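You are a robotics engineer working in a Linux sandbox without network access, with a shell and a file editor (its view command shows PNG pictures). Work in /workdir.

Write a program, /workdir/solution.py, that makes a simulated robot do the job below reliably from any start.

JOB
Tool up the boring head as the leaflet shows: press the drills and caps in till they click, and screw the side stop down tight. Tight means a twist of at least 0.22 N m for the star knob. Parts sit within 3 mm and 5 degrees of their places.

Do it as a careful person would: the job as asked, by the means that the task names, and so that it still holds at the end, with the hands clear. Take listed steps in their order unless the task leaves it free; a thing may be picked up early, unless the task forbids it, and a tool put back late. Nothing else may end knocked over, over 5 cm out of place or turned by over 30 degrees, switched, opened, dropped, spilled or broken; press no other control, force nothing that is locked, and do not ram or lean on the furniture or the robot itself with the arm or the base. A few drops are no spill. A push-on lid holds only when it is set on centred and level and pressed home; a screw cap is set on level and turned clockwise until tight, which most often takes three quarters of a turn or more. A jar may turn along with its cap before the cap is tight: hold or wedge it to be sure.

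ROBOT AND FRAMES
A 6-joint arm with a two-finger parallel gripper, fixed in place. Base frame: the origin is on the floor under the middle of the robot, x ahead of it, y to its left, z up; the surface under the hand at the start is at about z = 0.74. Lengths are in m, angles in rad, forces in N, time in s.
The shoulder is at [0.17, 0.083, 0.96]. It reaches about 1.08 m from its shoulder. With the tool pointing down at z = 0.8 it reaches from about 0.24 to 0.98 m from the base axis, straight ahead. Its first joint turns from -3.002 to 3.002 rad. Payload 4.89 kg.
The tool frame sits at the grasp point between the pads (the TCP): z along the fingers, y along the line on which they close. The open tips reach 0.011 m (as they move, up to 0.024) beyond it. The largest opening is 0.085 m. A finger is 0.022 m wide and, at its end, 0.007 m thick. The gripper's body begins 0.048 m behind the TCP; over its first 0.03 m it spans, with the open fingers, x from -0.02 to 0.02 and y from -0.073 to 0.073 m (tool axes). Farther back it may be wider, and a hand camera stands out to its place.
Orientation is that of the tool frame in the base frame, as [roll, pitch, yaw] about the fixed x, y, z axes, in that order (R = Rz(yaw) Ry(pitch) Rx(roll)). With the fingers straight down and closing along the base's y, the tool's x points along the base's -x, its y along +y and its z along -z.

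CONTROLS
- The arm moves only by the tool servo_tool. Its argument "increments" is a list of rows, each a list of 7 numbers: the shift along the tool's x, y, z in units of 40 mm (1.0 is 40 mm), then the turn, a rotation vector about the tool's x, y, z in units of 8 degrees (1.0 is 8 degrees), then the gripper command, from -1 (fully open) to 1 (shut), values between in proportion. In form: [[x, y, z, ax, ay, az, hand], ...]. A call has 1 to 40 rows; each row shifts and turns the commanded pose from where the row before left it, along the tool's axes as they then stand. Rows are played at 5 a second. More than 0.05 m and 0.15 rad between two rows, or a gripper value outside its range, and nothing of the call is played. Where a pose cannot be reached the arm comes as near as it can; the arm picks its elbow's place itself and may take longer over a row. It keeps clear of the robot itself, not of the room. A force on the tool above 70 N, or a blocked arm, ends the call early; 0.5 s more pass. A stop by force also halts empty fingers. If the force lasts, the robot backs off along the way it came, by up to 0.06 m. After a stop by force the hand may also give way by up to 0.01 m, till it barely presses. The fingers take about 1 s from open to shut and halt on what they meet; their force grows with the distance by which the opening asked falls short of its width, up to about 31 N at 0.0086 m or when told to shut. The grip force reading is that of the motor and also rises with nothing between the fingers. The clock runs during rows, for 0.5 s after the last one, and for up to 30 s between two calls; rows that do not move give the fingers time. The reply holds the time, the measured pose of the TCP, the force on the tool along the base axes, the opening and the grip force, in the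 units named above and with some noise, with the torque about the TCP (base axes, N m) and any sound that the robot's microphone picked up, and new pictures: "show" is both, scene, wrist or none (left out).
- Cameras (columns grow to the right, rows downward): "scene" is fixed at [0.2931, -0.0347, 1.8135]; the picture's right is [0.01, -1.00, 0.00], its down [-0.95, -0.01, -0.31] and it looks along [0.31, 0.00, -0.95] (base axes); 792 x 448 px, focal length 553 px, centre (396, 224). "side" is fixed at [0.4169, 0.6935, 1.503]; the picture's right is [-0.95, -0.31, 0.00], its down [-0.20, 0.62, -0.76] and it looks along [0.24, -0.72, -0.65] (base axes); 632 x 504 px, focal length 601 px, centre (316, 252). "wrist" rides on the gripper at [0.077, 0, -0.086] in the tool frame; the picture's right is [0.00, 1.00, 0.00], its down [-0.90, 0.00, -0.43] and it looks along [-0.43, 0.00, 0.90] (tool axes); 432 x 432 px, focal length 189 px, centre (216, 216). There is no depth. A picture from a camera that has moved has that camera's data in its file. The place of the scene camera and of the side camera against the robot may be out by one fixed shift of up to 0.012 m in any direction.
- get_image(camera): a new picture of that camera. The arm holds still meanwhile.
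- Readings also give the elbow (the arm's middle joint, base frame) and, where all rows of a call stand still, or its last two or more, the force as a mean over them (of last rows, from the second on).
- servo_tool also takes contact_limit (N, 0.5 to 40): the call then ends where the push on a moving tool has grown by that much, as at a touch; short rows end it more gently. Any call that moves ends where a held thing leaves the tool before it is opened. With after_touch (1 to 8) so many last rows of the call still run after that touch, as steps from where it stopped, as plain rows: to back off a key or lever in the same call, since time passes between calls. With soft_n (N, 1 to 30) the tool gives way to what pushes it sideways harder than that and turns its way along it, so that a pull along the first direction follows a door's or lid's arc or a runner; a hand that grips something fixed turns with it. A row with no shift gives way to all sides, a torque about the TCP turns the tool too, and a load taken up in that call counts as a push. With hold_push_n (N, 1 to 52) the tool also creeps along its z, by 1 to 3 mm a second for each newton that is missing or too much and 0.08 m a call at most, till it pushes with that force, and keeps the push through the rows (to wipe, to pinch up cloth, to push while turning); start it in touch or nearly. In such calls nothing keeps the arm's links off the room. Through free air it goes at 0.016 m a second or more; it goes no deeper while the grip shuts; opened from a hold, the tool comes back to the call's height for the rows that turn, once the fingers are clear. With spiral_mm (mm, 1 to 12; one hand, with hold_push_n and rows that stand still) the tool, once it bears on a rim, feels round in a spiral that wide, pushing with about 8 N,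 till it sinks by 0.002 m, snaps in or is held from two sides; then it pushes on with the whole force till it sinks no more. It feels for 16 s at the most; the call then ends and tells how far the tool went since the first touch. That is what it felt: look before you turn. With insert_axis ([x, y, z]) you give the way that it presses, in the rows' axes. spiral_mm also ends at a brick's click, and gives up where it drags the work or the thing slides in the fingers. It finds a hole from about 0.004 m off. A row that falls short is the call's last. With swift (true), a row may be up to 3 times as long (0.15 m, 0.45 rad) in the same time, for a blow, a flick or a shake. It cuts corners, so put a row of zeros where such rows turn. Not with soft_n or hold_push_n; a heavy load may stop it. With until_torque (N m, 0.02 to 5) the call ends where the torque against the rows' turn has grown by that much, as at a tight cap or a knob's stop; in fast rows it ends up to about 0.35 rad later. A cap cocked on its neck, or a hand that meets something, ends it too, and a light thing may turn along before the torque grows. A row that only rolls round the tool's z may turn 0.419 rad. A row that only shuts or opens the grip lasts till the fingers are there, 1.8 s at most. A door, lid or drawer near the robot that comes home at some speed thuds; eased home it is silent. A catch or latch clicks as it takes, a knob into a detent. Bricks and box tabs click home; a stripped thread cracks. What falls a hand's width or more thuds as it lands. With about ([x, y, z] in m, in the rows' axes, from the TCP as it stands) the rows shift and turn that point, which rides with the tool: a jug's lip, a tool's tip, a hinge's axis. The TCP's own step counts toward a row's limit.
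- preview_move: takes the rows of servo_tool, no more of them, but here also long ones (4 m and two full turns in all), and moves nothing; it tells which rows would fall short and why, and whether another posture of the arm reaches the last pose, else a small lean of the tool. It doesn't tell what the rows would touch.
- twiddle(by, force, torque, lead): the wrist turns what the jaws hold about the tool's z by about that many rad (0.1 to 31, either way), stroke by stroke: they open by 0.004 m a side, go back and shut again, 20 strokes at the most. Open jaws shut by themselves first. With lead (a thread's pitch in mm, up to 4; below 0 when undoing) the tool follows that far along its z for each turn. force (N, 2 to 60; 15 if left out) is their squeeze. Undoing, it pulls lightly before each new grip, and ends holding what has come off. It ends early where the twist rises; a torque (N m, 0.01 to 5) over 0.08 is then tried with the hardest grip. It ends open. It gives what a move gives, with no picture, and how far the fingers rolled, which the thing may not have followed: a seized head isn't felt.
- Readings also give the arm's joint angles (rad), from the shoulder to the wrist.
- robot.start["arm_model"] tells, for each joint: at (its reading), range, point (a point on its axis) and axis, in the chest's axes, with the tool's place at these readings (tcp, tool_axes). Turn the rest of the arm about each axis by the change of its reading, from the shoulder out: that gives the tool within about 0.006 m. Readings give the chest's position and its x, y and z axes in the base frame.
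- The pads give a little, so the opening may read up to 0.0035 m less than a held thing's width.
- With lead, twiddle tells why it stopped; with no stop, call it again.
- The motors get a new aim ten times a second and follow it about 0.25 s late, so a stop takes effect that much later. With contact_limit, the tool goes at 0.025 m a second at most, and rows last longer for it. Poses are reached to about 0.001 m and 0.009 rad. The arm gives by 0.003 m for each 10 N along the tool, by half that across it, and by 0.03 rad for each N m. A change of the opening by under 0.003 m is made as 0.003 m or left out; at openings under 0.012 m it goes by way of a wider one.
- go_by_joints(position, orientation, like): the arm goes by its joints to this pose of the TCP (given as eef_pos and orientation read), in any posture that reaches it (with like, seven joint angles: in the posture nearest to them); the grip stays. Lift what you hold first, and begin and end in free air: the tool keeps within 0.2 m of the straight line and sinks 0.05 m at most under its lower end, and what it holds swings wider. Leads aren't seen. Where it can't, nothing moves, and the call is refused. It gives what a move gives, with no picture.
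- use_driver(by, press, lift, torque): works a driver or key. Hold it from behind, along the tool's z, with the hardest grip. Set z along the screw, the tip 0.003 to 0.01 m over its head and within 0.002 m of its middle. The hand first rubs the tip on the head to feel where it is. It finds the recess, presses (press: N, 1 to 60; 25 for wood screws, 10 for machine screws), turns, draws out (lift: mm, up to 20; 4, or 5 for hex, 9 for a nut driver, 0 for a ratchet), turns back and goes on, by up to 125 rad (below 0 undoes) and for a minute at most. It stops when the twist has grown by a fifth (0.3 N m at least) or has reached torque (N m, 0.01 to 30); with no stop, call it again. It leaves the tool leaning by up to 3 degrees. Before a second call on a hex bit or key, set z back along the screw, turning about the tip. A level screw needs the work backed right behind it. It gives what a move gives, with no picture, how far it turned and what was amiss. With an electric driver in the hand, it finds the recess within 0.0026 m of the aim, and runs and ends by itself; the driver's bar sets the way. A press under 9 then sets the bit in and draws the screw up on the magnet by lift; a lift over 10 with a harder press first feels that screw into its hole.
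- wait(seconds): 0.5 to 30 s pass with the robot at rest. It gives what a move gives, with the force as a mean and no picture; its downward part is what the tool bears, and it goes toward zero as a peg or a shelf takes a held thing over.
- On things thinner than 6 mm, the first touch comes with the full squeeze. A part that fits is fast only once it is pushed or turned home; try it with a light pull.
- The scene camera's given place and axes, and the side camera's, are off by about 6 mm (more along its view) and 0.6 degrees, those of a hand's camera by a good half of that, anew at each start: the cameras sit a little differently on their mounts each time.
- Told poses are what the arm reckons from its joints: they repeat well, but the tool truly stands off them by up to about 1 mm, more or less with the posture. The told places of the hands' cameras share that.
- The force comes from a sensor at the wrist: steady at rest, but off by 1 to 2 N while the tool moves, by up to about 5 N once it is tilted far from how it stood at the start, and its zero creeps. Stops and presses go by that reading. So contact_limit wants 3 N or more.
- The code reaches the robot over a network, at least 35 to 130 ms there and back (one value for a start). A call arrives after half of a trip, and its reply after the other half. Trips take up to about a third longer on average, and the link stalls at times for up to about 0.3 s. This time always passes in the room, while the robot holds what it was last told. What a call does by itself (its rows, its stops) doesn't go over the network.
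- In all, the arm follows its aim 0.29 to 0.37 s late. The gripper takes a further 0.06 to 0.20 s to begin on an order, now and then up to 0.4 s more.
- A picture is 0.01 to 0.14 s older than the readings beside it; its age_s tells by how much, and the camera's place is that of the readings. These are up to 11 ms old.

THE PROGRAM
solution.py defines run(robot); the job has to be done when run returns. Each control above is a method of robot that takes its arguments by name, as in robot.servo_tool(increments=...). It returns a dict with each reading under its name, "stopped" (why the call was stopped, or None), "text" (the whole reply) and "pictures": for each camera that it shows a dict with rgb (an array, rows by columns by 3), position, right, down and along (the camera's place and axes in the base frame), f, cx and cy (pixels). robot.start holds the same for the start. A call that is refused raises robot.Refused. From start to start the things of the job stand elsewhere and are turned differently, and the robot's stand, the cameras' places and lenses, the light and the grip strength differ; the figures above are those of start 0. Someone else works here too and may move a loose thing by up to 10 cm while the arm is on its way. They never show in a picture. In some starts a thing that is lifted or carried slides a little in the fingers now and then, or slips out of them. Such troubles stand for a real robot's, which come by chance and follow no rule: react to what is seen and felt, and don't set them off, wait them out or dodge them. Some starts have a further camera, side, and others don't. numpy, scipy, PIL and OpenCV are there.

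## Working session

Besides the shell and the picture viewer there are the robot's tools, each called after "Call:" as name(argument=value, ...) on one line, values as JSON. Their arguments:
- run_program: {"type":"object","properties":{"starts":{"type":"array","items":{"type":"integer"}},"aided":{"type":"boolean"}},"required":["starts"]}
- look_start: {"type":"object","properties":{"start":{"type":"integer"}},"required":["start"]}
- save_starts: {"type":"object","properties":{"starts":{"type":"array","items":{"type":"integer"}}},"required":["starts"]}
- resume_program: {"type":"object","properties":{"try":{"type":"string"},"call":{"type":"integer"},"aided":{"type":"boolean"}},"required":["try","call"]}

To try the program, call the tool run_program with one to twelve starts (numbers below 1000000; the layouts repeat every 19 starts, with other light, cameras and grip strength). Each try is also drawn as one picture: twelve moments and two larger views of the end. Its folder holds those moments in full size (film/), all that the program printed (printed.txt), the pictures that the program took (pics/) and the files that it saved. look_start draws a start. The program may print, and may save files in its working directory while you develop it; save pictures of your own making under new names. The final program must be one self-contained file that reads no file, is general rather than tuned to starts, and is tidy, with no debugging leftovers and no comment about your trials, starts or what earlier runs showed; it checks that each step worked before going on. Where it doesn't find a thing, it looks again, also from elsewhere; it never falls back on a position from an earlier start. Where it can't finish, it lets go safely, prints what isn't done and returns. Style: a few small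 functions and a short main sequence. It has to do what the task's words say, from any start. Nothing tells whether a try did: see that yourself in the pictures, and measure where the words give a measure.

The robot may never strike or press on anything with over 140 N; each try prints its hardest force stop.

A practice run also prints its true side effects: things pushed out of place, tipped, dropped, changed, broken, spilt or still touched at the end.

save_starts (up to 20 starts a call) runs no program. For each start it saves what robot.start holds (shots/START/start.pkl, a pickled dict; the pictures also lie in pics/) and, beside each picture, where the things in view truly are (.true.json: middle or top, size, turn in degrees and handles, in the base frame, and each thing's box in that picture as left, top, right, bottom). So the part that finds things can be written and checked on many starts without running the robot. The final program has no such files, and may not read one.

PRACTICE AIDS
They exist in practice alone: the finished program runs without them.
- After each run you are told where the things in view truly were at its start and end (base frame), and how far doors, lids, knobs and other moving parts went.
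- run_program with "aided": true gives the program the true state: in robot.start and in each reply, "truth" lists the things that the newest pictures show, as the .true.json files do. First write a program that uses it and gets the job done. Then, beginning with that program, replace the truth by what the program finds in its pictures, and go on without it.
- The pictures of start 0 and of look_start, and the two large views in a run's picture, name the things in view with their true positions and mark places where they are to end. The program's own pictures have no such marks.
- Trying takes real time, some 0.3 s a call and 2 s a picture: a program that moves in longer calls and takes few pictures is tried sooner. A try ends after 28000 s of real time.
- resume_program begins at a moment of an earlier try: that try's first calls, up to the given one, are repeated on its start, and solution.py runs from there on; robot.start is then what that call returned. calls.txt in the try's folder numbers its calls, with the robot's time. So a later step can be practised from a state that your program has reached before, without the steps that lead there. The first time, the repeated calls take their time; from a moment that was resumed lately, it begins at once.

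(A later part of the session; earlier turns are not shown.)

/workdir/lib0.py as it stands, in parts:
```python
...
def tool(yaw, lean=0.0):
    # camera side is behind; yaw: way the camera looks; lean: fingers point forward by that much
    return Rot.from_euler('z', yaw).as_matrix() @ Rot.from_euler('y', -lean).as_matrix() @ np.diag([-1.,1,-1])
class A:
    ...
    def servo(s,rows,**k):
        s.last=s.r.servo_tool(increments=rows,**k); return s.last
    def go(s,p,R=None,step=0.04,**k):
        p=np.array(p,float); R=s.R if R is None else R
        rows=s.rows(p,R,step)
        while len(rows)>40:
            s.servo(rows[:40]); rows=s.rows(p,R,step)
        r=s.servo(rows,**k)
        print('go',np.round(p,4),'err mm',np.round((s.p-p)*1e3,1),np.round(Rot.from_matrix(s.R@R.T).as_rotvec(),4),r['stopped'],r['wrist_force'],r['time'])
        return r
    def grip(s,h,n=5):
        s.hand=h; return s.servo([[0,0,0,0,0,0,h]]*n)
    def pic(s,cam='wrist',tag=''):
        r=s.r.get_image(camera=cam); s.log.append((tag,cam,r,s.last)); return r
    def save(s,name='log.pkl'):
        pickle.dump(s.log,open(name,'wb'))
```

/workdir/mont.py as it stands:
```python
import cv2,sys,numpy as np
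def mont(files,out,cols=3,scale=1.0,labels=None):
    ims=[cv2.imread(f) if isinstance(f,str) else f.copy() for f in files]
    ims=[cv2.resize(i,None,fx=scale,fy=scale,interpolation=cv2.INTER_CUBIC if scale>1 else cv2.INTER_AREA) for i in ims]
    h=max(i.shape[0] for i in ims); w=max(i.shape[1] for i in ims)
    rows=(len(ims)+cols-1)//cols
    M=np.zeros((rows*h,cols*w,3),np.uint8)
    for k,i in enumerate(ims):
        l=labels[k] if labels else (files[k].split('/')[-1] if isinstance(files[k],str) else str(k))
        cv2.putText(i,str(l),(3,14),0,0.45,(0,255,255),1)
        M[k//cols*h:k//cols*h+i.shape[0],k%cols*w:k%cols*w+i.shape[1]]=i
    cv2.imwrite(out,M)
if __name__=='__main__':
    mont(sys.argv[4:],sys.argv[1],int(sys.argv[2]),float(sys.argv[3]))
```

View /workdir/v/a.png

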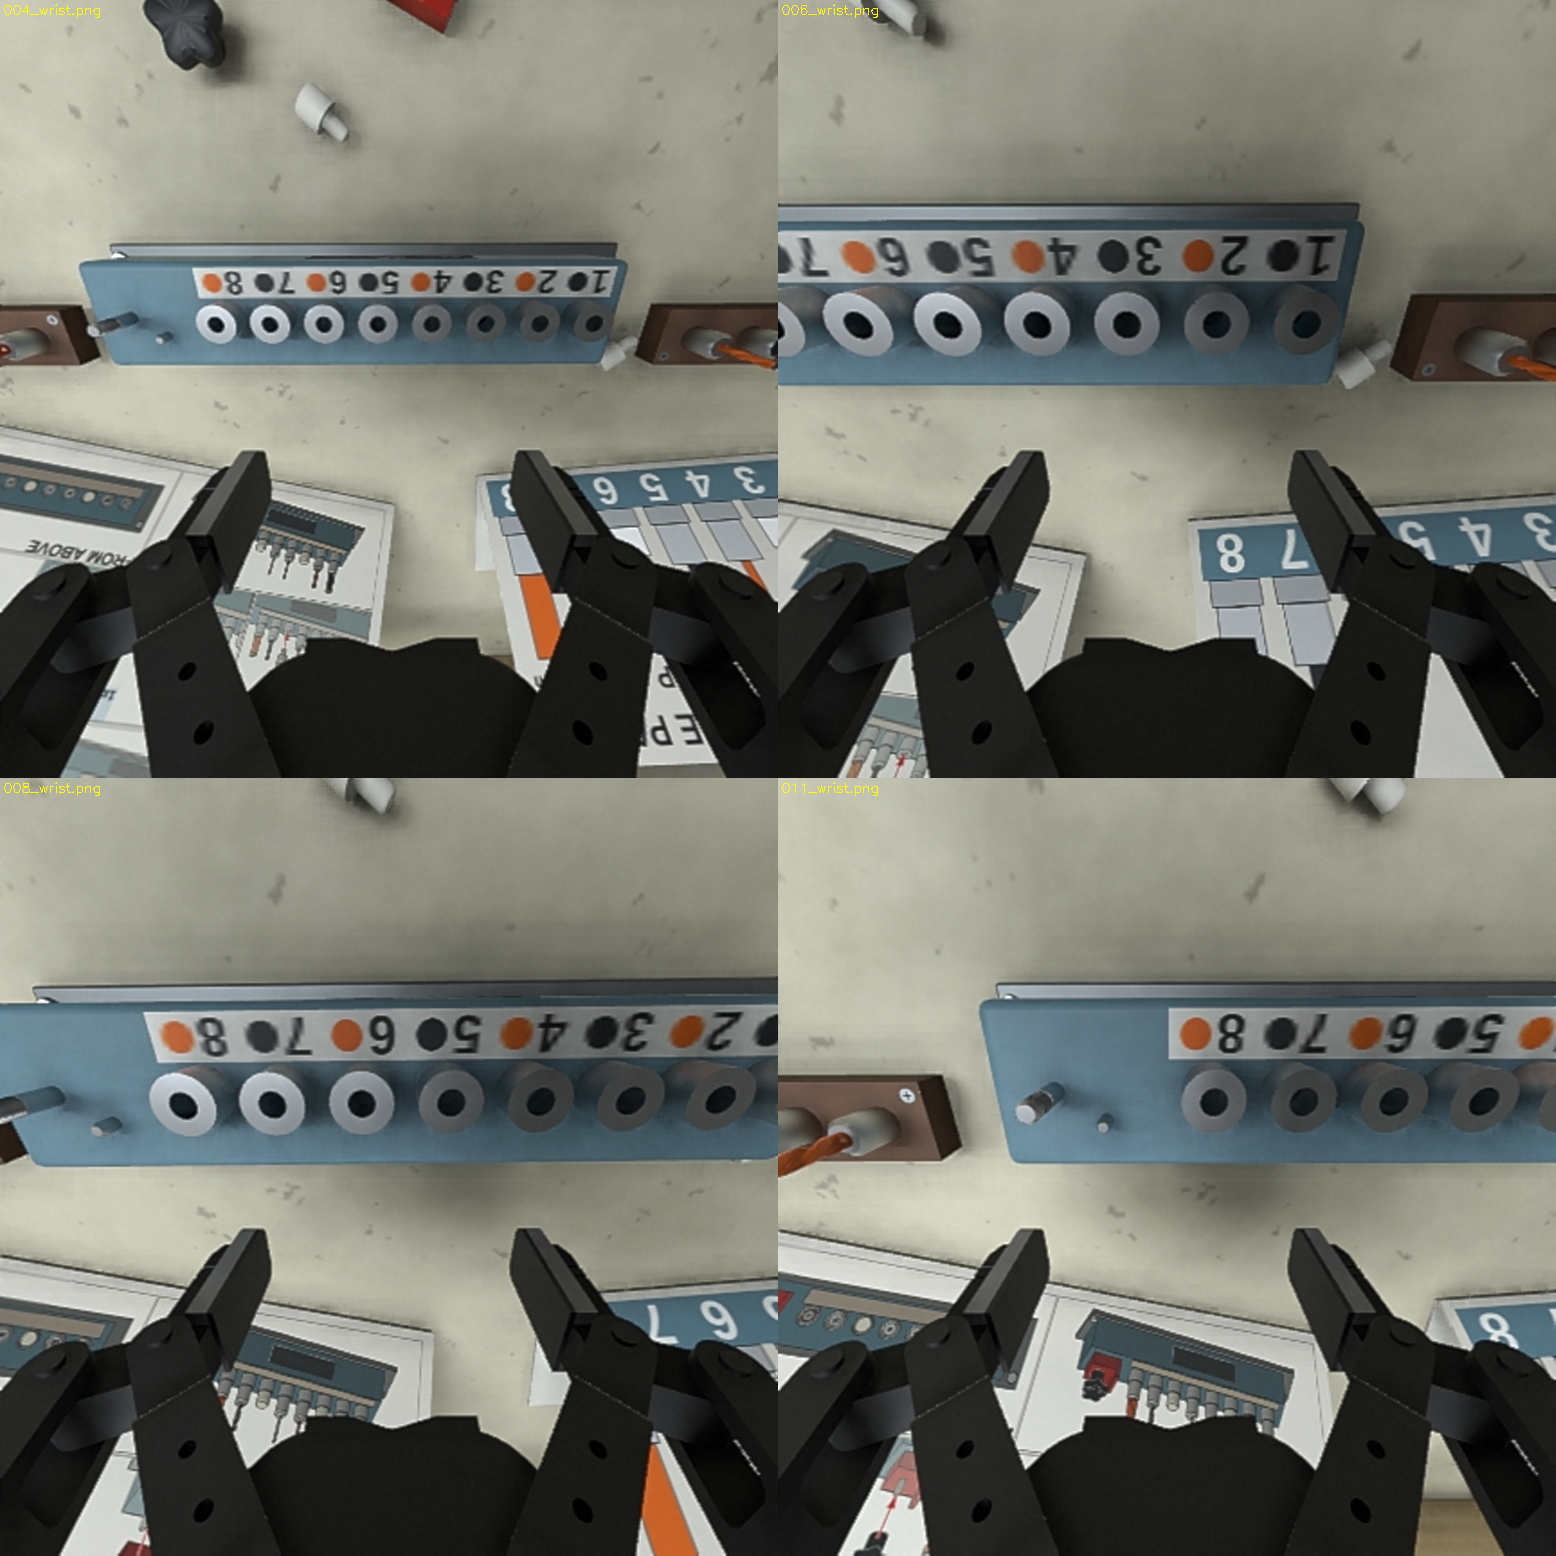

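View /workdir/v/b.png

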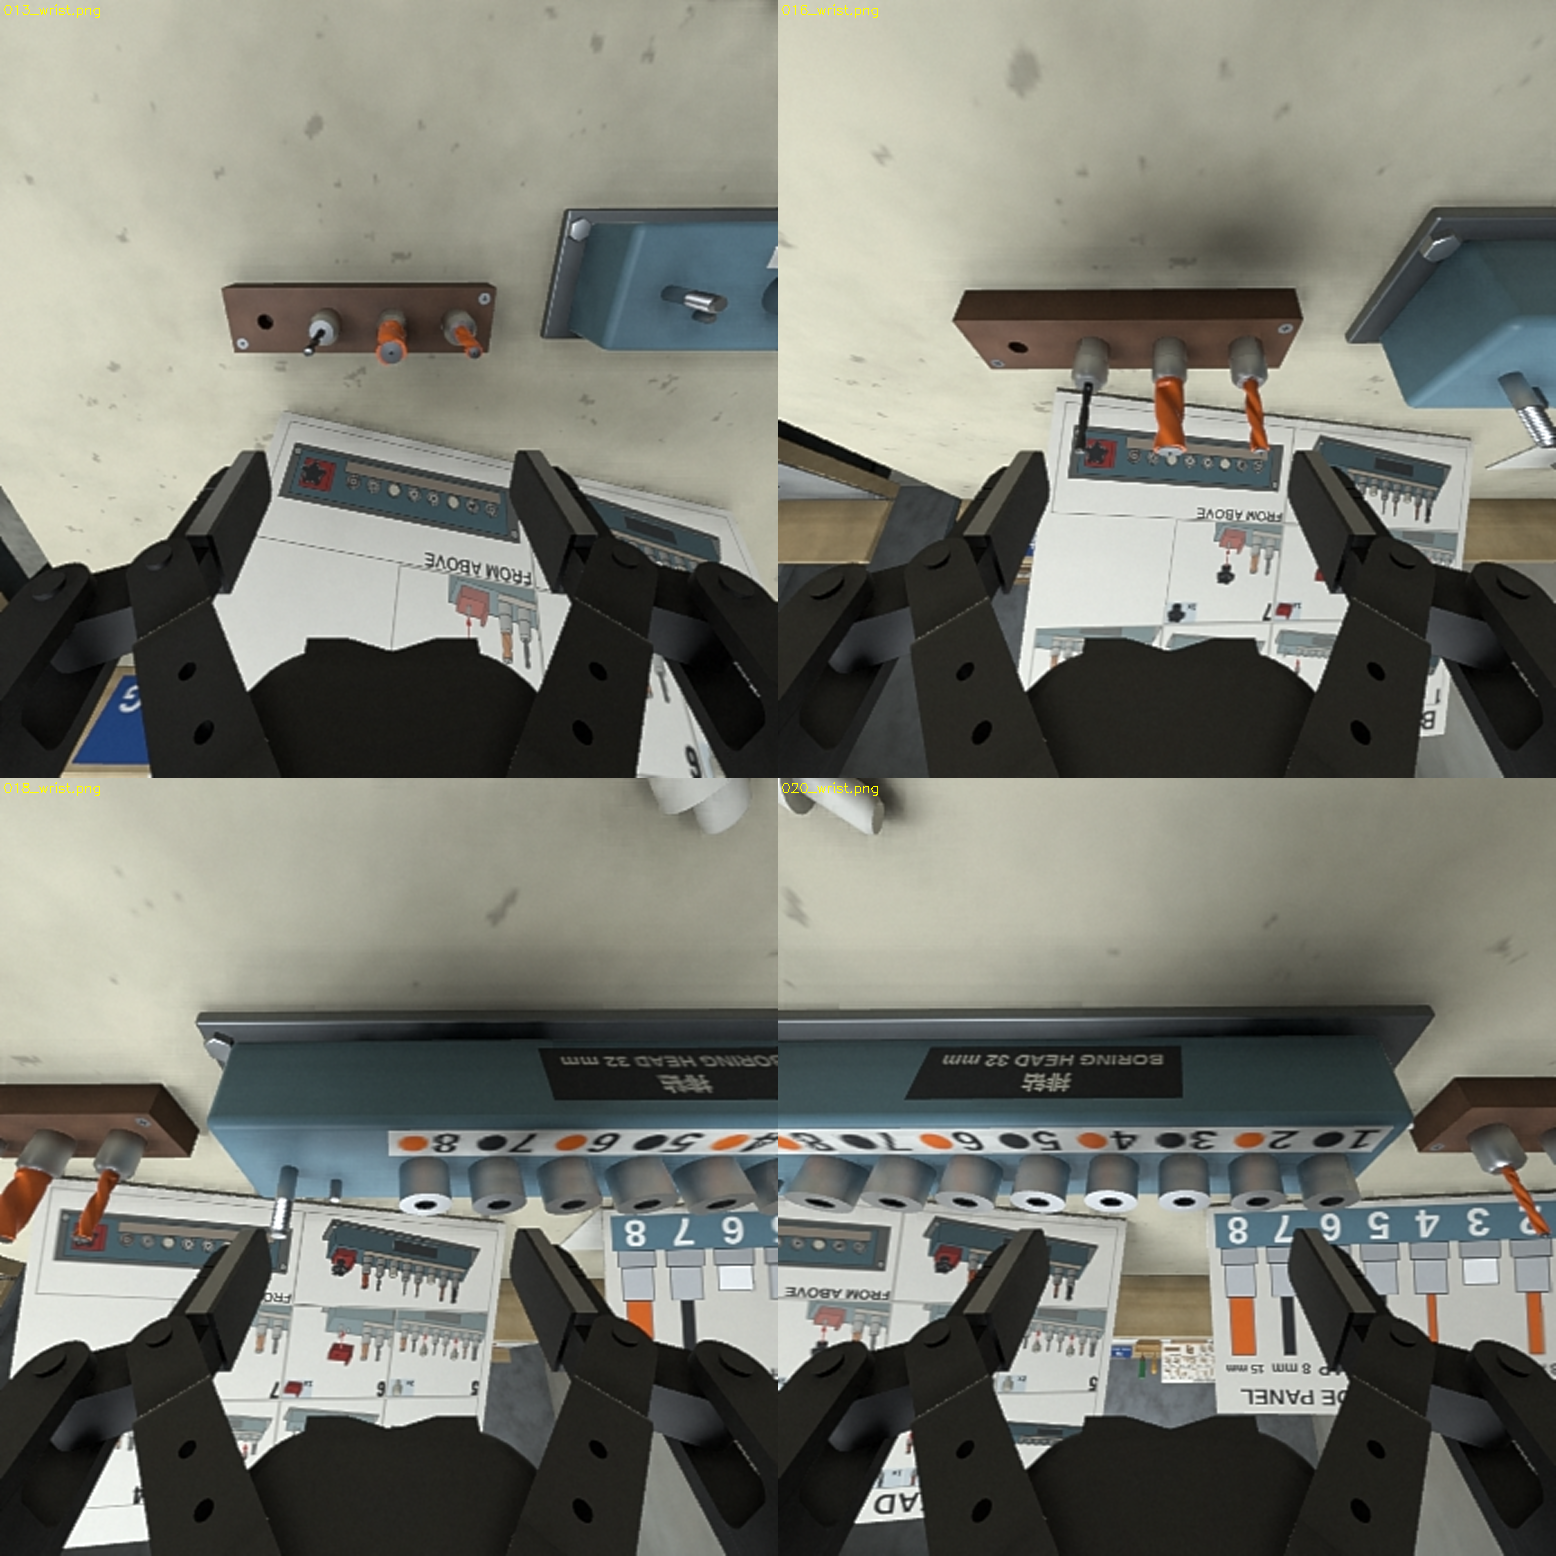

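View /workdir/v/c.png

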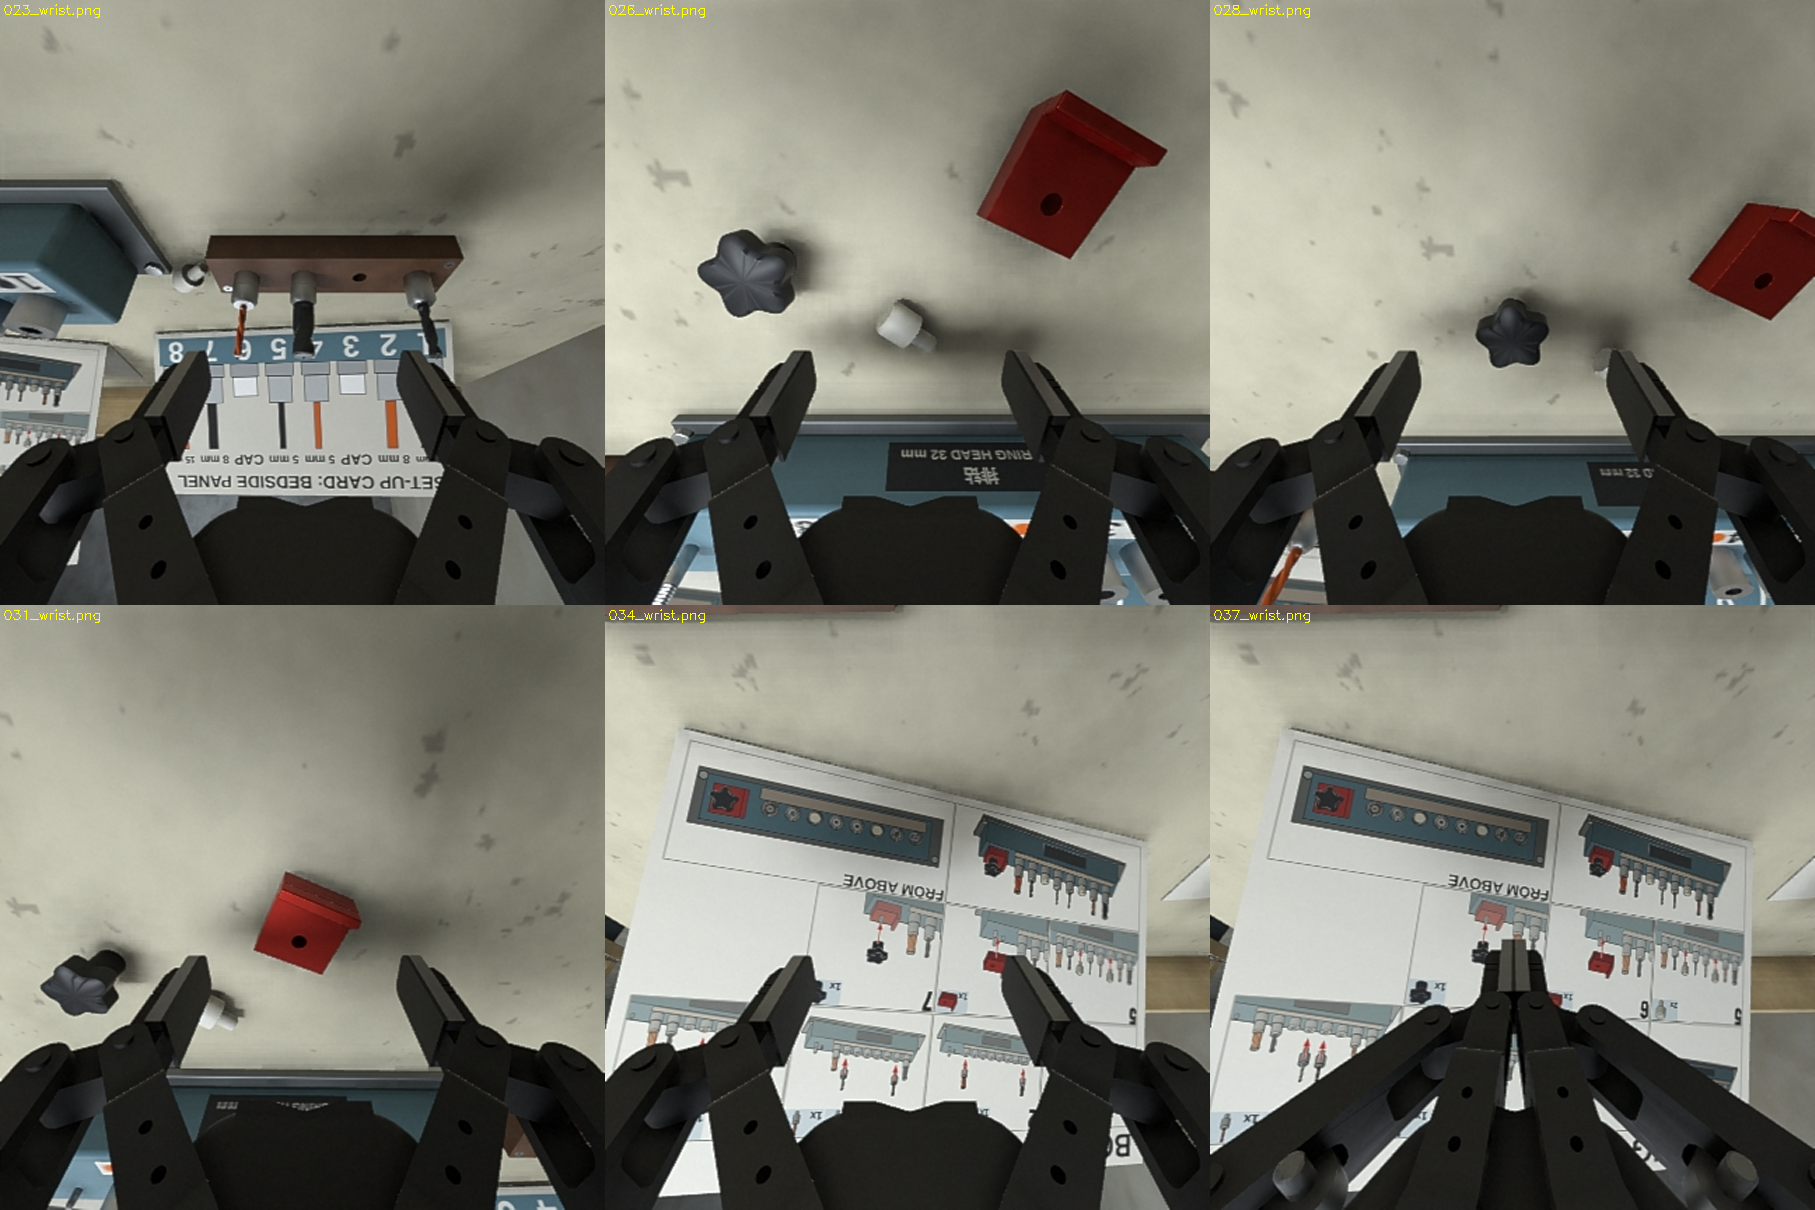

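```bash
cd /workdir && cat > geo.py <<'EOF'
import numpy as np, json, cv2, pickle
np.set_printoptions(precision=4,suppress=True,linewidth=160)
def load(f):
    c=json.load(open(f.replace('.png','.json')))
    c={k:(np.array(v) if isinstance(v,list) else v) for k,v in c.items()}
    c['rgb']=cv2.imread(f)[:,:,::-1].copy(); return c
def axes(c): return np.array([c['right'],c['down'],c['along']])
def proj(c,P):
    q=(np.asarray(P,float)-c['position'])@axes(c).T
    return np.stack([c['cx']+c['f']*q[...,0]/q[...,2]-0.5,c['cy']+c['f']*q[...,1]/q[...,2]-0.5],-1)
def ray(c,uv):
    uv=np.asarray(uv,float)
    d=np.stack([(uv[...,0]+.5-c['cx'])/c['f'],(uv[...,1]+.5-c['cy'])/c['f'],np.ones(uv.shape[:-1])],-1)@axes(c)
    return d
def onz(c,uv,z):
    d=ray(c,uv); return c['position']+d*((z-c['position'][2])/d[...,2])[...,None]
def tri(obs):
    A=np.zeros((3,3));b=np.zeros(3)
    for c,uv in obs:
        d=ray(c,uv);d/=np.linalg.norm(d);M=np.eye(3)-np.outer(d,d);A+=M;b+=M@c['position']
    P=np.linalg.solve(A,b); return P,[np.round(proj(c,P)-uv,1) for c,uv in obs]
def ortho(c,x0,x1,y0,y1,z,res):
    xs=np.arange(x1,x0,-res); ys=np.arange(y1,y0,-res)
    P=np.stack([*np.meshgrid(xs,ys,indexing='ij'),np.full((len(xs),len(ys)),z)],-1)
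    uv=proj(c,P).astype(np.float32)
    return cv2.remap(c['rgb'],uv[...,0],uv[...,1],cv2.INTER_CUBIC)
EOF
python3 -c "
from geo import *
L=lambda n: load(f'runs/003_start0/pics/{n:03d}_wrist.png')
s=lambda x,y,ox=0,oy=0,k=1.8: np.array([(x-ox+.5)/k-.5,(y-oy+.5)/k-.5])
W=778
c4,c6,c8,c11,c13,c16,c18,c20=[L(n) for n in (4,6,8,11,13,16,18,20)]
print('hole8',tri([(c4,s(216,325)),(c8,s(183,1104,0,W)),(c11,s(1213,1102,W,W)),(c18,s(424,1205,0,W))]))
print('hole5',tri([(c4,s(378,324)),(c6,s(947,325,W)),(c8,s(451,1102,0,W)),(c11,s(1483,1102,W,W))]))
print('hole1',tri([(c4,s(594,323)),(c6,s(1306,324,W)),(c20,s(1332,1202,W,W))]))
print('dot8',tri([(c4,s(212,283)),(c8,s(177,1037,0,W)),(c11,s(1196,1033,W,W)),(c18,s(414,1143,0,W))]))
print('dot2',tri([(c4,s(525,282)),(c6,s(1198,256,W)),(c8,s(687,1032,0,W)),(c20,s(1250,1140,W,W))]))
print('studtop',tri([(c4,s(93,330)),(c11,s(1025,1112,W,W)),(c13,s(720,305)),(c18,s(279,1236,0,W))]))
print('pintop',tri([(c4,s(161,339)),(c8,s(98,1130,0,W)),(c11,s(1103,1126,W,W))]))
print('rackhole',tri([(c13,s(265,322)),(c16,s(1018,347,W))]))
print('thicktop',tri([(c13,s(391,353)),(c16,s(1170,450,W))]))
print('bodytop',tri([(c13,s(320,333)),(c16,s(1088,384,W))]))
print('rackcorner',tri([(c13,s(222,287)),(c16,s(953,321,W))]),tri([(c13,s(496,286)),(c16,s(1303,319,W))]),tri([(c13,s(235,352)),(c16,s(991,369,W))]))
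print('plate corner',tri([(c13,s(566,209)),(c16,s(1436,210,W)),(c11,s(998,984,W,W))]),tri([(c13,s(541,338)),(c16,s(1346,342,W))]),tri([(c4,s(617,243)),(c6,s(1359,204,W)),(c20,s(1434,1014,W,W))]))
print('top corner',tri([(c4,s(78,261)),(c11,s(978,1000,W,W))]),tri([(c4,s(628,261)),(c6,s(1365,221,W))]),tri([(c4,s(110,364)),(c11,s(1013,1162,W,W))]))
c26,c28,c31=L(26),L(28),L(31)
s2=lambda x,y,ox=0,oy=0: s(x,y,ox,oy,1.4)
print('stop hole',tri([(c26,s2(1051,204,605)),(c28,s2(1764,281,1210)),(c31,s2(299,942,0,605))]))
print('stop c',tri([(c26,s2(1070,258,605)),(c28,s2(1770,319,1210)),(c31,s2(323,974,0,605))]),tri([(c26,s2(977,213,605)),(c28,s2(1689,279,1210)),(c31,s2(254,949,0,605))]))
print('knob c',tri([(c26,s2(746,277,605)),(c28,s2(1513,338,1210)),(c31,s2(76,991,0,605))]))
from mont import mont
ims=[ortho(c26,.50,.58,-.05,.03,.758,.0002),ortho(c31,.50,.58,-.05,.03,.758,.0002),ortho(c26,.571,.651,-.111,-.031,.75,.0002),ortho(c4,.571,.651,-.111,-.031,.75,.0002),ortho(c28,.534,.614,-.179,-.099,.768,.0002),ortho(c4,.534,.614,-.179,-.099,.768,.0002)]
c=L(34); ims.append(cv2.resize(c['rgb'][80:180,50:150][::-1,::-1],(400,400),interpolation=cv2.INTER_CUBIC)); ims.append(cv2.resize(c['rgb'][190:290,160:300][::-1,::-1],(400,286),interpolation=cv2.INTER_CUBIC))
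mont([i[:,:,::-1] for i in ims],'v/a.png',4)
"
```

```text
hole8 (array([ 0.7254, -0.1332,  0.8165]), [array([-0.3, -0.6]), array([0.1, 0.9]), array([-0.1,  0.2]), array([ 0.3, -0.2])])
hole5 (array([ 0.7249, -0.037 ,  0.8175]), [array([-0.3, -0.1]), array([ 0.3, -0.6]), array([0.1, 0.6]), array([0.2, 0.1])])
hole1 (array([0.7244, 0.0912, 0.8173]), [array([-0.1,  0.2]), array([ 0.7, -0.5]), array([-0.5, -0. ])])
dot8 (array([ 0.7038, -0.1388,  0.799 ]), [array([-0.1, -0.6]), array([0.6, 0. ]), array([-0.2,  0.6]), array([-0.3,  0.5])])
dot2 (array([0.7033, 0.0533, 0.7992]), [array([-0. , -0.1]), array([ 0.7, -0.3]), array([-0.5,  0.2]), array([-0.4,  0.3])])
studtop (array([ 0.725 , -0.1947,  0.831 ]), [array([-0.4, -0.1]), array([0.5, 0.3]), array([-0.4, -0.2]), array([0.2, 0.2])])
pintop (array([ 0.7375, -0.1749,  0.8074]), [array([-0.4,  0. ]), array([ 0.6, -0.2]), array([0.2, 0.1])])
rackhole (array([ 0.7518, -0.4272,  0.7615]), [array([-0.2, -0.1]), array([ 0.3, -0. ])])
thicktop (array([ 0.7516, -0.3425,  0.8226]), [array([ 0.1, -0. ]), array([-0.1,  0. ])])
bodytop (array([ 0.7521, -0.3855,  0.7858]), [array([0.1, 0. ]), array([-0.1,  0. ])])
rackcorner (array([ 0.7288, -0.4509,  0.7626]), [array([-0.4, -0.1]), array([0.5, 0. ])]) (array([ 0.7278, -0.2757,  0.7628]), [array([ 0.1, -0. ]), array([-0.1, -0. ])]) (array([ 0.7728, -0.4513,  0.7623]), [array([-0.4, -0.1]), array([ 0.5, -0. ])])
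plate corner (array([ 0.6836, -0.2329,  0.7444]), [array([-0. , -0.2]), array([-1.5,  1.5]), array([ 0.5, -1.1])]) (array([ 0.7668, -0.2326,  0.7467]), [array([ 0.4, -0.1]), array([-0.5, -0. ])]) (array([0.6833, 0.136 , 0.7465]), [array([-0.2,  0.1]), array([ 0.3, -0.2]), array([-0.,  0.])])
top corner (array([ 0.6923, -0.2211,  0.7932]), [array([-0., -0.]), array([0., 0.])]) (array([0.6914, 0.1137, 0.798 ]), [array([-0.1,  0.1]), array([ 0.2, -0.2])]) (array([ 0.7556, -0.216 ,  0.803 ]), [array([ 0.1, -0.4]), array([-0.1,  0.6])])
stop hole (array([ 0.5447, -0.0114,  0.7603]), [array([ 0.9, -0. ]), array([-0.5,  0. ]), array([-0.3, -0.1])])
stop c (array([0.5679, 0.003 , 0.7589]), [array([0.7, 0.1]), array([-0.3,  0.3]), array([-0.3, -0.4])]) (array([ 0.5505, -0.0399,  0.7512]), [array([-0.6,  2.2]), array([3. , 4.2]), array([-1.6, -5.4])])
knob c (array([ 0.5724, -0.1389,  0.7708]), [array([0.2, 0. ]), array([-0., -0.]), array([-0.2,  0. ])])
```

View /workdir/v/a.png

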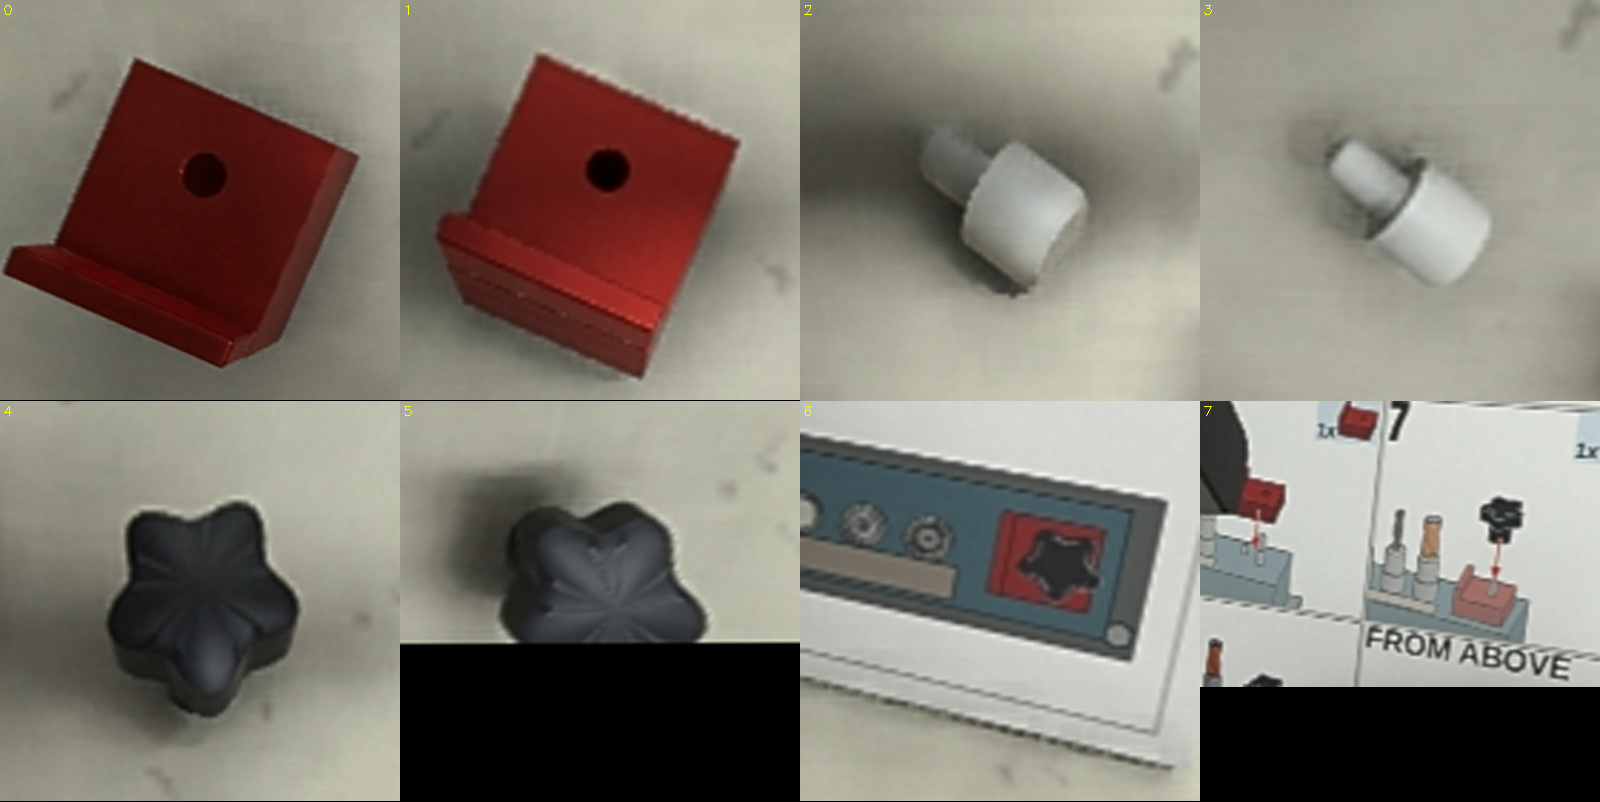

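```bash
cd /workdir
cat lib0.py > solution.py; cat >> solution.py <<'EOF'
def show(tag,r): print(tag,r['eef_pos'],r['orientation'],r['wrist_force'],r['finger_gap'],r['grip_force'],r['stopped'])
def run(robot):
    a=A(robot)
    R=tool(0,np.radians(40))
    a.go([0.68,0.244,0.90],R)
    for i in range(3): show('zero',a.servo([[0]*6+[-1]]))
    for i in range(4): a.go([0.68,0.244,0.90],R)
    show('wait',robot.wait(seconds=1))
    for h in (-0.5,0,0.2,0.4,0.5,0.6,0.3): show(h,a.grip(h,1))
    a.grip(0.25,1)
    G=np.array([0.75,0.244,0.780])
    p=G-R[:,2]*0.014
    a.go(p-R[:,2]*0.05,R); a.pic()
    a.go(p,R,step=0.01); a.pic(); 
    show('grip',a.grip(1,1)); a.pic(); a.pic('side')
    off=a.R.T@(G-a.p)
    a.go(a.p+[0,0,0.03],R,step=0.005)
    a.go(a.p+[0,0,0.09],R); a.pic()
    H=np.array([0.725,0.091,0.817+0.018+0.015+0.006])
    a.go(H-R@off+[0,0,0.03],R)
    a.go(H-R@off,R); a.pic(); a.pic('side')
    ax=[float(x) for x in a.R.T@[0,0,-1]]
    r=a.servo([[0]*6+[1]]*10,hold_push_n=20,spiral_mm=4,insert_axis=ax); print(r['text']); print([t for t in r.get('truth',[]) if 'thick black' in t['name']], r.keys())
    a.pic(); a.pic('side')
    r=a.servo([[0]*6+[1]]*10,hold_push_n=45,insert_axis=ax); print(r['text'])
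    r=a.pic(); a.pic('side');print([t for t in r.get('truth',[]) if 'thick black' in t['name']])
    show('open',a.grip(0.35,1))
    a.go(a.p-R[:,2]*0.06,R); a.pic()
    a.save()
EOF
```

```text
(no output)
```

Call:
run_program(starts=[0], aided=true)

```text
start 0: the program ran to its end; ended at 48 s after 40 calls; force stops 0; side effects: none; picture: runs/004_start0/film.png
truly, at the start (base frame, m): side stop middle [0.539, -0.009, 0.754], turned -24.0 degrees; thick black drill middle [0.75, 0.244, 0.786], turned -90.0 degrees; medium orange drill middle [0.75, -0.302, 0.786], turned -90.0 degrees; blanking cap middle [0.764, 0.153, 0.75], turned 39.0 degrees; thin orange drill middle [0.75, 0.202, 0.786], turned -90.0 degrees; thin black drill middle [0.75, -0.386, 0.786], turned -90.0 degrees; blanking cap middle [0.611, -0.071, 0.75], turned 56.0 degrees; medium black drill middle [0.75, 0.328, 0.786], turned -90.0 degrees; thick orange drill middle [0.75, -0.344, 0.786], turned -90.0 degrees; star knob middle [0.574, -0.139, 0.756], turned 132.0 degrees
truly, at the end (base frame, m): side stop middle [0.539, -0.009, 0.754], turned -24.0 degrees; thick black drill middle [0.725, 0.09, 0.84], turned -91.0 degrees; medium orange drill middle [0.75, -0.302, 0.786], turned -90.0 degrees; blanking cap middle [0.764, 0.153, 0.75], turned 39.0 degrees; thin orange drill middle [0.75, 0.202, 0.786], turned -90.0 degrees; thin black drill middle [0.75, -0.386, 0.786], turned -90.0 degrees; blanking cap middle [0.611, -0.071, 0.75], turned 56.0 degrees; medium black drill middle [0.75, 0.328, 0.786], turned -90.0 degrees; thick orange drill middle [0.75, -0.344, 0.786], turned -90.0 degrees; star knob middle [0.574, -0.139, 0.756], turned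 132.0 degrees; set-up card middle [0.95, 0.242, 0.829], turned -85.0 degrees; leaflet middle [0.974, -0.254, 0.873], turned -105.0 degrees
  0.5] [-0.0051  0.0001  0.0044] None [0.1, -0.6, 0.0] 24.4
grip [0.7408, 0.2437, 0.7912] [-3.133, 0.698, -3.133] [0.1, -0.4, 0.1] 0.0187 30.7 None
go [0.7408 0.2437 0.8212] err mm [-0.1  0.4 -0.2] [0.0012 0.0021 0.0026] None [-0.3, -0.4, -1.7] 28.1
go [0.7407 0.2441 0.911 ] err mm [-0.3 -0.3  0.4] [ 0.0028  0.0001 -0.0043] None [-0.7, -0.7, -1.8] 29.4
go [0.7158 0.0907 0.8972] err mm [ 0.1  0.  -0.2] [-0.0005 -0.0029  0.    ] None [-0.3, -0.2, -2.0] 31.1
go [0.7158 0.0907 0.8672] err mm [ 0.4  0.1 -0.2] [-0.0003 -0.0019  0.0013] None [0.0, -0.7, -1.3] 32.0
time: 41.5
eef_pos: [0.7153, 0.0896, 0.8463]
orientation: [3.103, 0.721, 3.105]
wrist_force: [0.7, -0.1, 0.6]
mean force: [-0.33, -0.21, 6.17]
moment: [-0.06, -0.09, 0.07]
finger_gap: 0.0187
grip_force: 30.7
joint angles: [-0.098, 0.588, 0.0, 2.094, 3.4, 1.492, -0.047]
elbow: [0.295, -0.016, 1.3139]
joints allow a turn about the tool's z of: [2.967, -2.967]
the tool went since the first touch: [-0.0006, -0.001, 0.0]
chest position: [-0.0001, -0.0001, 0.9602]
chest axes: [[1.0, 0.0, 0.0], [0.0, 1.0, 0.0], [0.0, 0.0, 1.0]]
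stopped in row 10: it sank and bears again, or is held from two sides; the commanded pose is now the measured one
[{'name': 'thick black drill', 'centre': [0.725, 0.089, 0.841], 'size': [0.019, 0.019, 0.078], 'yaw': -91.0, 'tilt': 2, 'foot_top_z': [0.802, 0.881]}] dict_keys(['stopped', 'text', 'time', 'eef_pos', 'orientation', 'wrist_force', 'mean force', 'moment', 'finger_gap', 'grip_force', 'joint angles', 'elbow', "joints allow a turn about the tool's z of", 'the tool went since the first touch', 'chest position', 'chest axes', 'stopped in row 10', 'truth', 'pictures'])
time: 44.4
eef_pos: [0.7152, 0.0904, 0.8403]
orientation: [3.121, 0.752, 3.115]
wrist_force: [-6.7, 0.2, 45.3]
mean force: [-5.41, 0.48, 33.78]
moment: [-0.4, -0.21, 0.04]
finger_gap: 0.0192
grip_force: 31.2
joint angles: [-0.091, 0.62, 0.0, 2.1, 3.468, 1.506, -0.047]
elbow: [0.307, -0.0152, 1.306]
joints allow a turn about the tool's z of: [2.967, -2.967]
chest position: [-0.0011, 0.0001, 0.96]
chest axes: [[1.0, 0.0, 0.0013], [0.0, 1.0, 0.0001], [-0.0013, -0.0001, 1.0]]
heard: snap
[{'name': 'thick black drill', 'centre': [0.725, 0.09, 0.84], 'size': [0.019, 0.019, 0.078], 'yaw': -91.0, 'tilt': 0, 'foot_top_z': [0.801, 0.879]}]
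open [0.7152, 0.0905, 0.8403] [3.131, 0.75, 3.122] [0.0, -0.3, -0.6] 0.028 0.2 None
go [0.6766 0.0905 0.8863] err mm [  2.1  -0.9 -20.6] [ 0.0233  0.0289 -0.0039] None [0.4, -0.4, -0.4] 48.1
```

```bash
cd /workdir && head -22 runs/004_start0/printed.txt | cut -c1-200; tail -12 runs/004_start0/calls.txt; cd runs/004_start0/pics; F=($(ls *wrist.png)); S=($(ls *side.png)); cd ../../..; python3 - <<'EOF'
import glob,cv2
from mont import mont
F=sorted(glob.glob('runs/004_start0/pics/*wrist.png'))[1:]
S=sorted(glob.glob('runs/004_start0/pics/*side.png'))[1:]
ims=[cv2.resize(cv2.imread(f)[140:360,106:326],(400,400),interpolation=cv2.INTER_CUBIC) for f in F]+[cv2.resize(cv2.imread(f)[200:420,150:370],(400,400),interpolation=cv2.INTER_CUBIC) for f in S]
mont(ims,'v/a.png',4)
EOF
```

```text
go [0.68  0.244 0.9  ] err mm [-0.6  0.6 -0.4] [0.0012 0.0021 0.0026] None [-0.5, -0.5, -0.3] 4.0
zero [0.6794, 0.2446, 0.8997] [3.14, 0.696, -3.14] [-0.6, -0.4, -0.2] 0.0853 0.0 None
zero [0.6794, 0.2445, 0.8997] [3.14, 0.696, -3.14] [-0.2, -0.6, 0.0] 0.0853 0.1 None
zero [0.6794, 0.2445, 0.8997] [3.14, 0.696, -3.14] [-0.3, -0.5, -0.3] 0.0853 0.0 None
go [0.68  0.244 0.9  ] err mm [ 0.5 -0.6 -0.2] [0.0028 0.0021 0.0039] None [-0.5, -0.9, -0.3] 7.6
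go [0.68  0.244 0.9  ] err mm [ 0.5  0.6 -0.3] [-0.0066  0.0021 -0.0061] None [-0.6, -0.8, -0.3] 8.5
go [0.68  0.244 0.9  ] err mm [-0.8 -0.5  0.4] [ 0.0012 -0.0069  0.0026] None [0.0, -0.4, -0.5] 9.4
go [0.68  0.244 0.9  ] err mm [ 0.4  0.8 -0.1] [ 0.0012  0.0021 -0.0056] None [0.1, -0.7, -0.9] 10.2
wait [0.6802, 0.2446, 0.8998] [3.14, 0.696, 3.135] [-0.3, -0.5, -0.6] 0.0853 0.0 None
-0.5 [0.6802, 0.2446, 0.8998] [3.14, 0.696, 3.135] [-0.2, -0.7, -0.7] 0.0645 0.0 None
0 [0.6802, 0.2446, 0.8998] [3.14, 0.696, 3.135] [-0.6, -0.8, -0.7] 0.0425 0.1 None
0.2 [0.6802, 0.2446, 0.8998] [3.14, 0.696, 3.135] [-0.3, -0.8, -0.4] 0.0345 0.0 None
0.4 [0.6802, 0.2446, 0.8998] [3.14, 0.696, 3.135] [-0.2, -0.7, -0.6] 0.0253 0.1 None
0.5 [0.6802, 0.2447, 0.8998] [3.14, 0.696, 3.135] [-0.1, -0.5, -0.8] 0.0213 0.0 None
0.6 [0.6802, 0.2446, 0.8998] [3.14, 0.696, 3.135] [-0.2, -0.6, -0.2] 0.0173 0.0 None
0.3 [0.6802, 0.2446, 0.8998] [3.14, 0.696, 3.135] [0.0, -0.9, -0.4] 0.0305 0.1 None
go [0.7089 0.244  0.829 ] err mm [ 0.3 -0.6  0.4] [0.0028 0.0001 0.0029] None [0.2, -0.1, -0.3] 22.2
go [0.741  0.244  0.7907] err mm [-0.1 -0.3  0.5] [-0.0051  0.0001  0.0044] None [0.1, -0.6, 0.0] 24.4
grip [0.7408, 0.2437, 0.7912] [-3.133, 0.698, -3.133] [0.1, -0.4, 0.1] 0.0187 30.7 None
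go [0.7408 0.2437 0.8212] err mm [-0.1  0.4 -0.2] [0.0012 0.0021 0.0026] None [-0.3, -0.4, -1.7] 28.1
go [0.7407 0.2441 0.911 ] err mm [-0.3 -0.3  0.4] [ 0.0028  0.0001 -0.0043] None [-0.7, -0.7, -1.8] 29.4
go [0.7158 0.0907 0.8972] err mm [ 0.1  0.  -0.2] [-0.0005 -0.0029  0.    ] None [-0.3, -0.2, -2.0] 31.1
29 32.0 s servo_tool
30 32.0 s get_image
31 32.1 s get_image
32 41.5 s servo_tool
33 41.6 s get_image
34 41.7 s get_image
35 44.4 s servo_tool
36 44.5 s get_image
37 44.6 s get_image
38 47.0 s servo_tool
39 48.1 s servo_tool
40 48.1 s get_image
```

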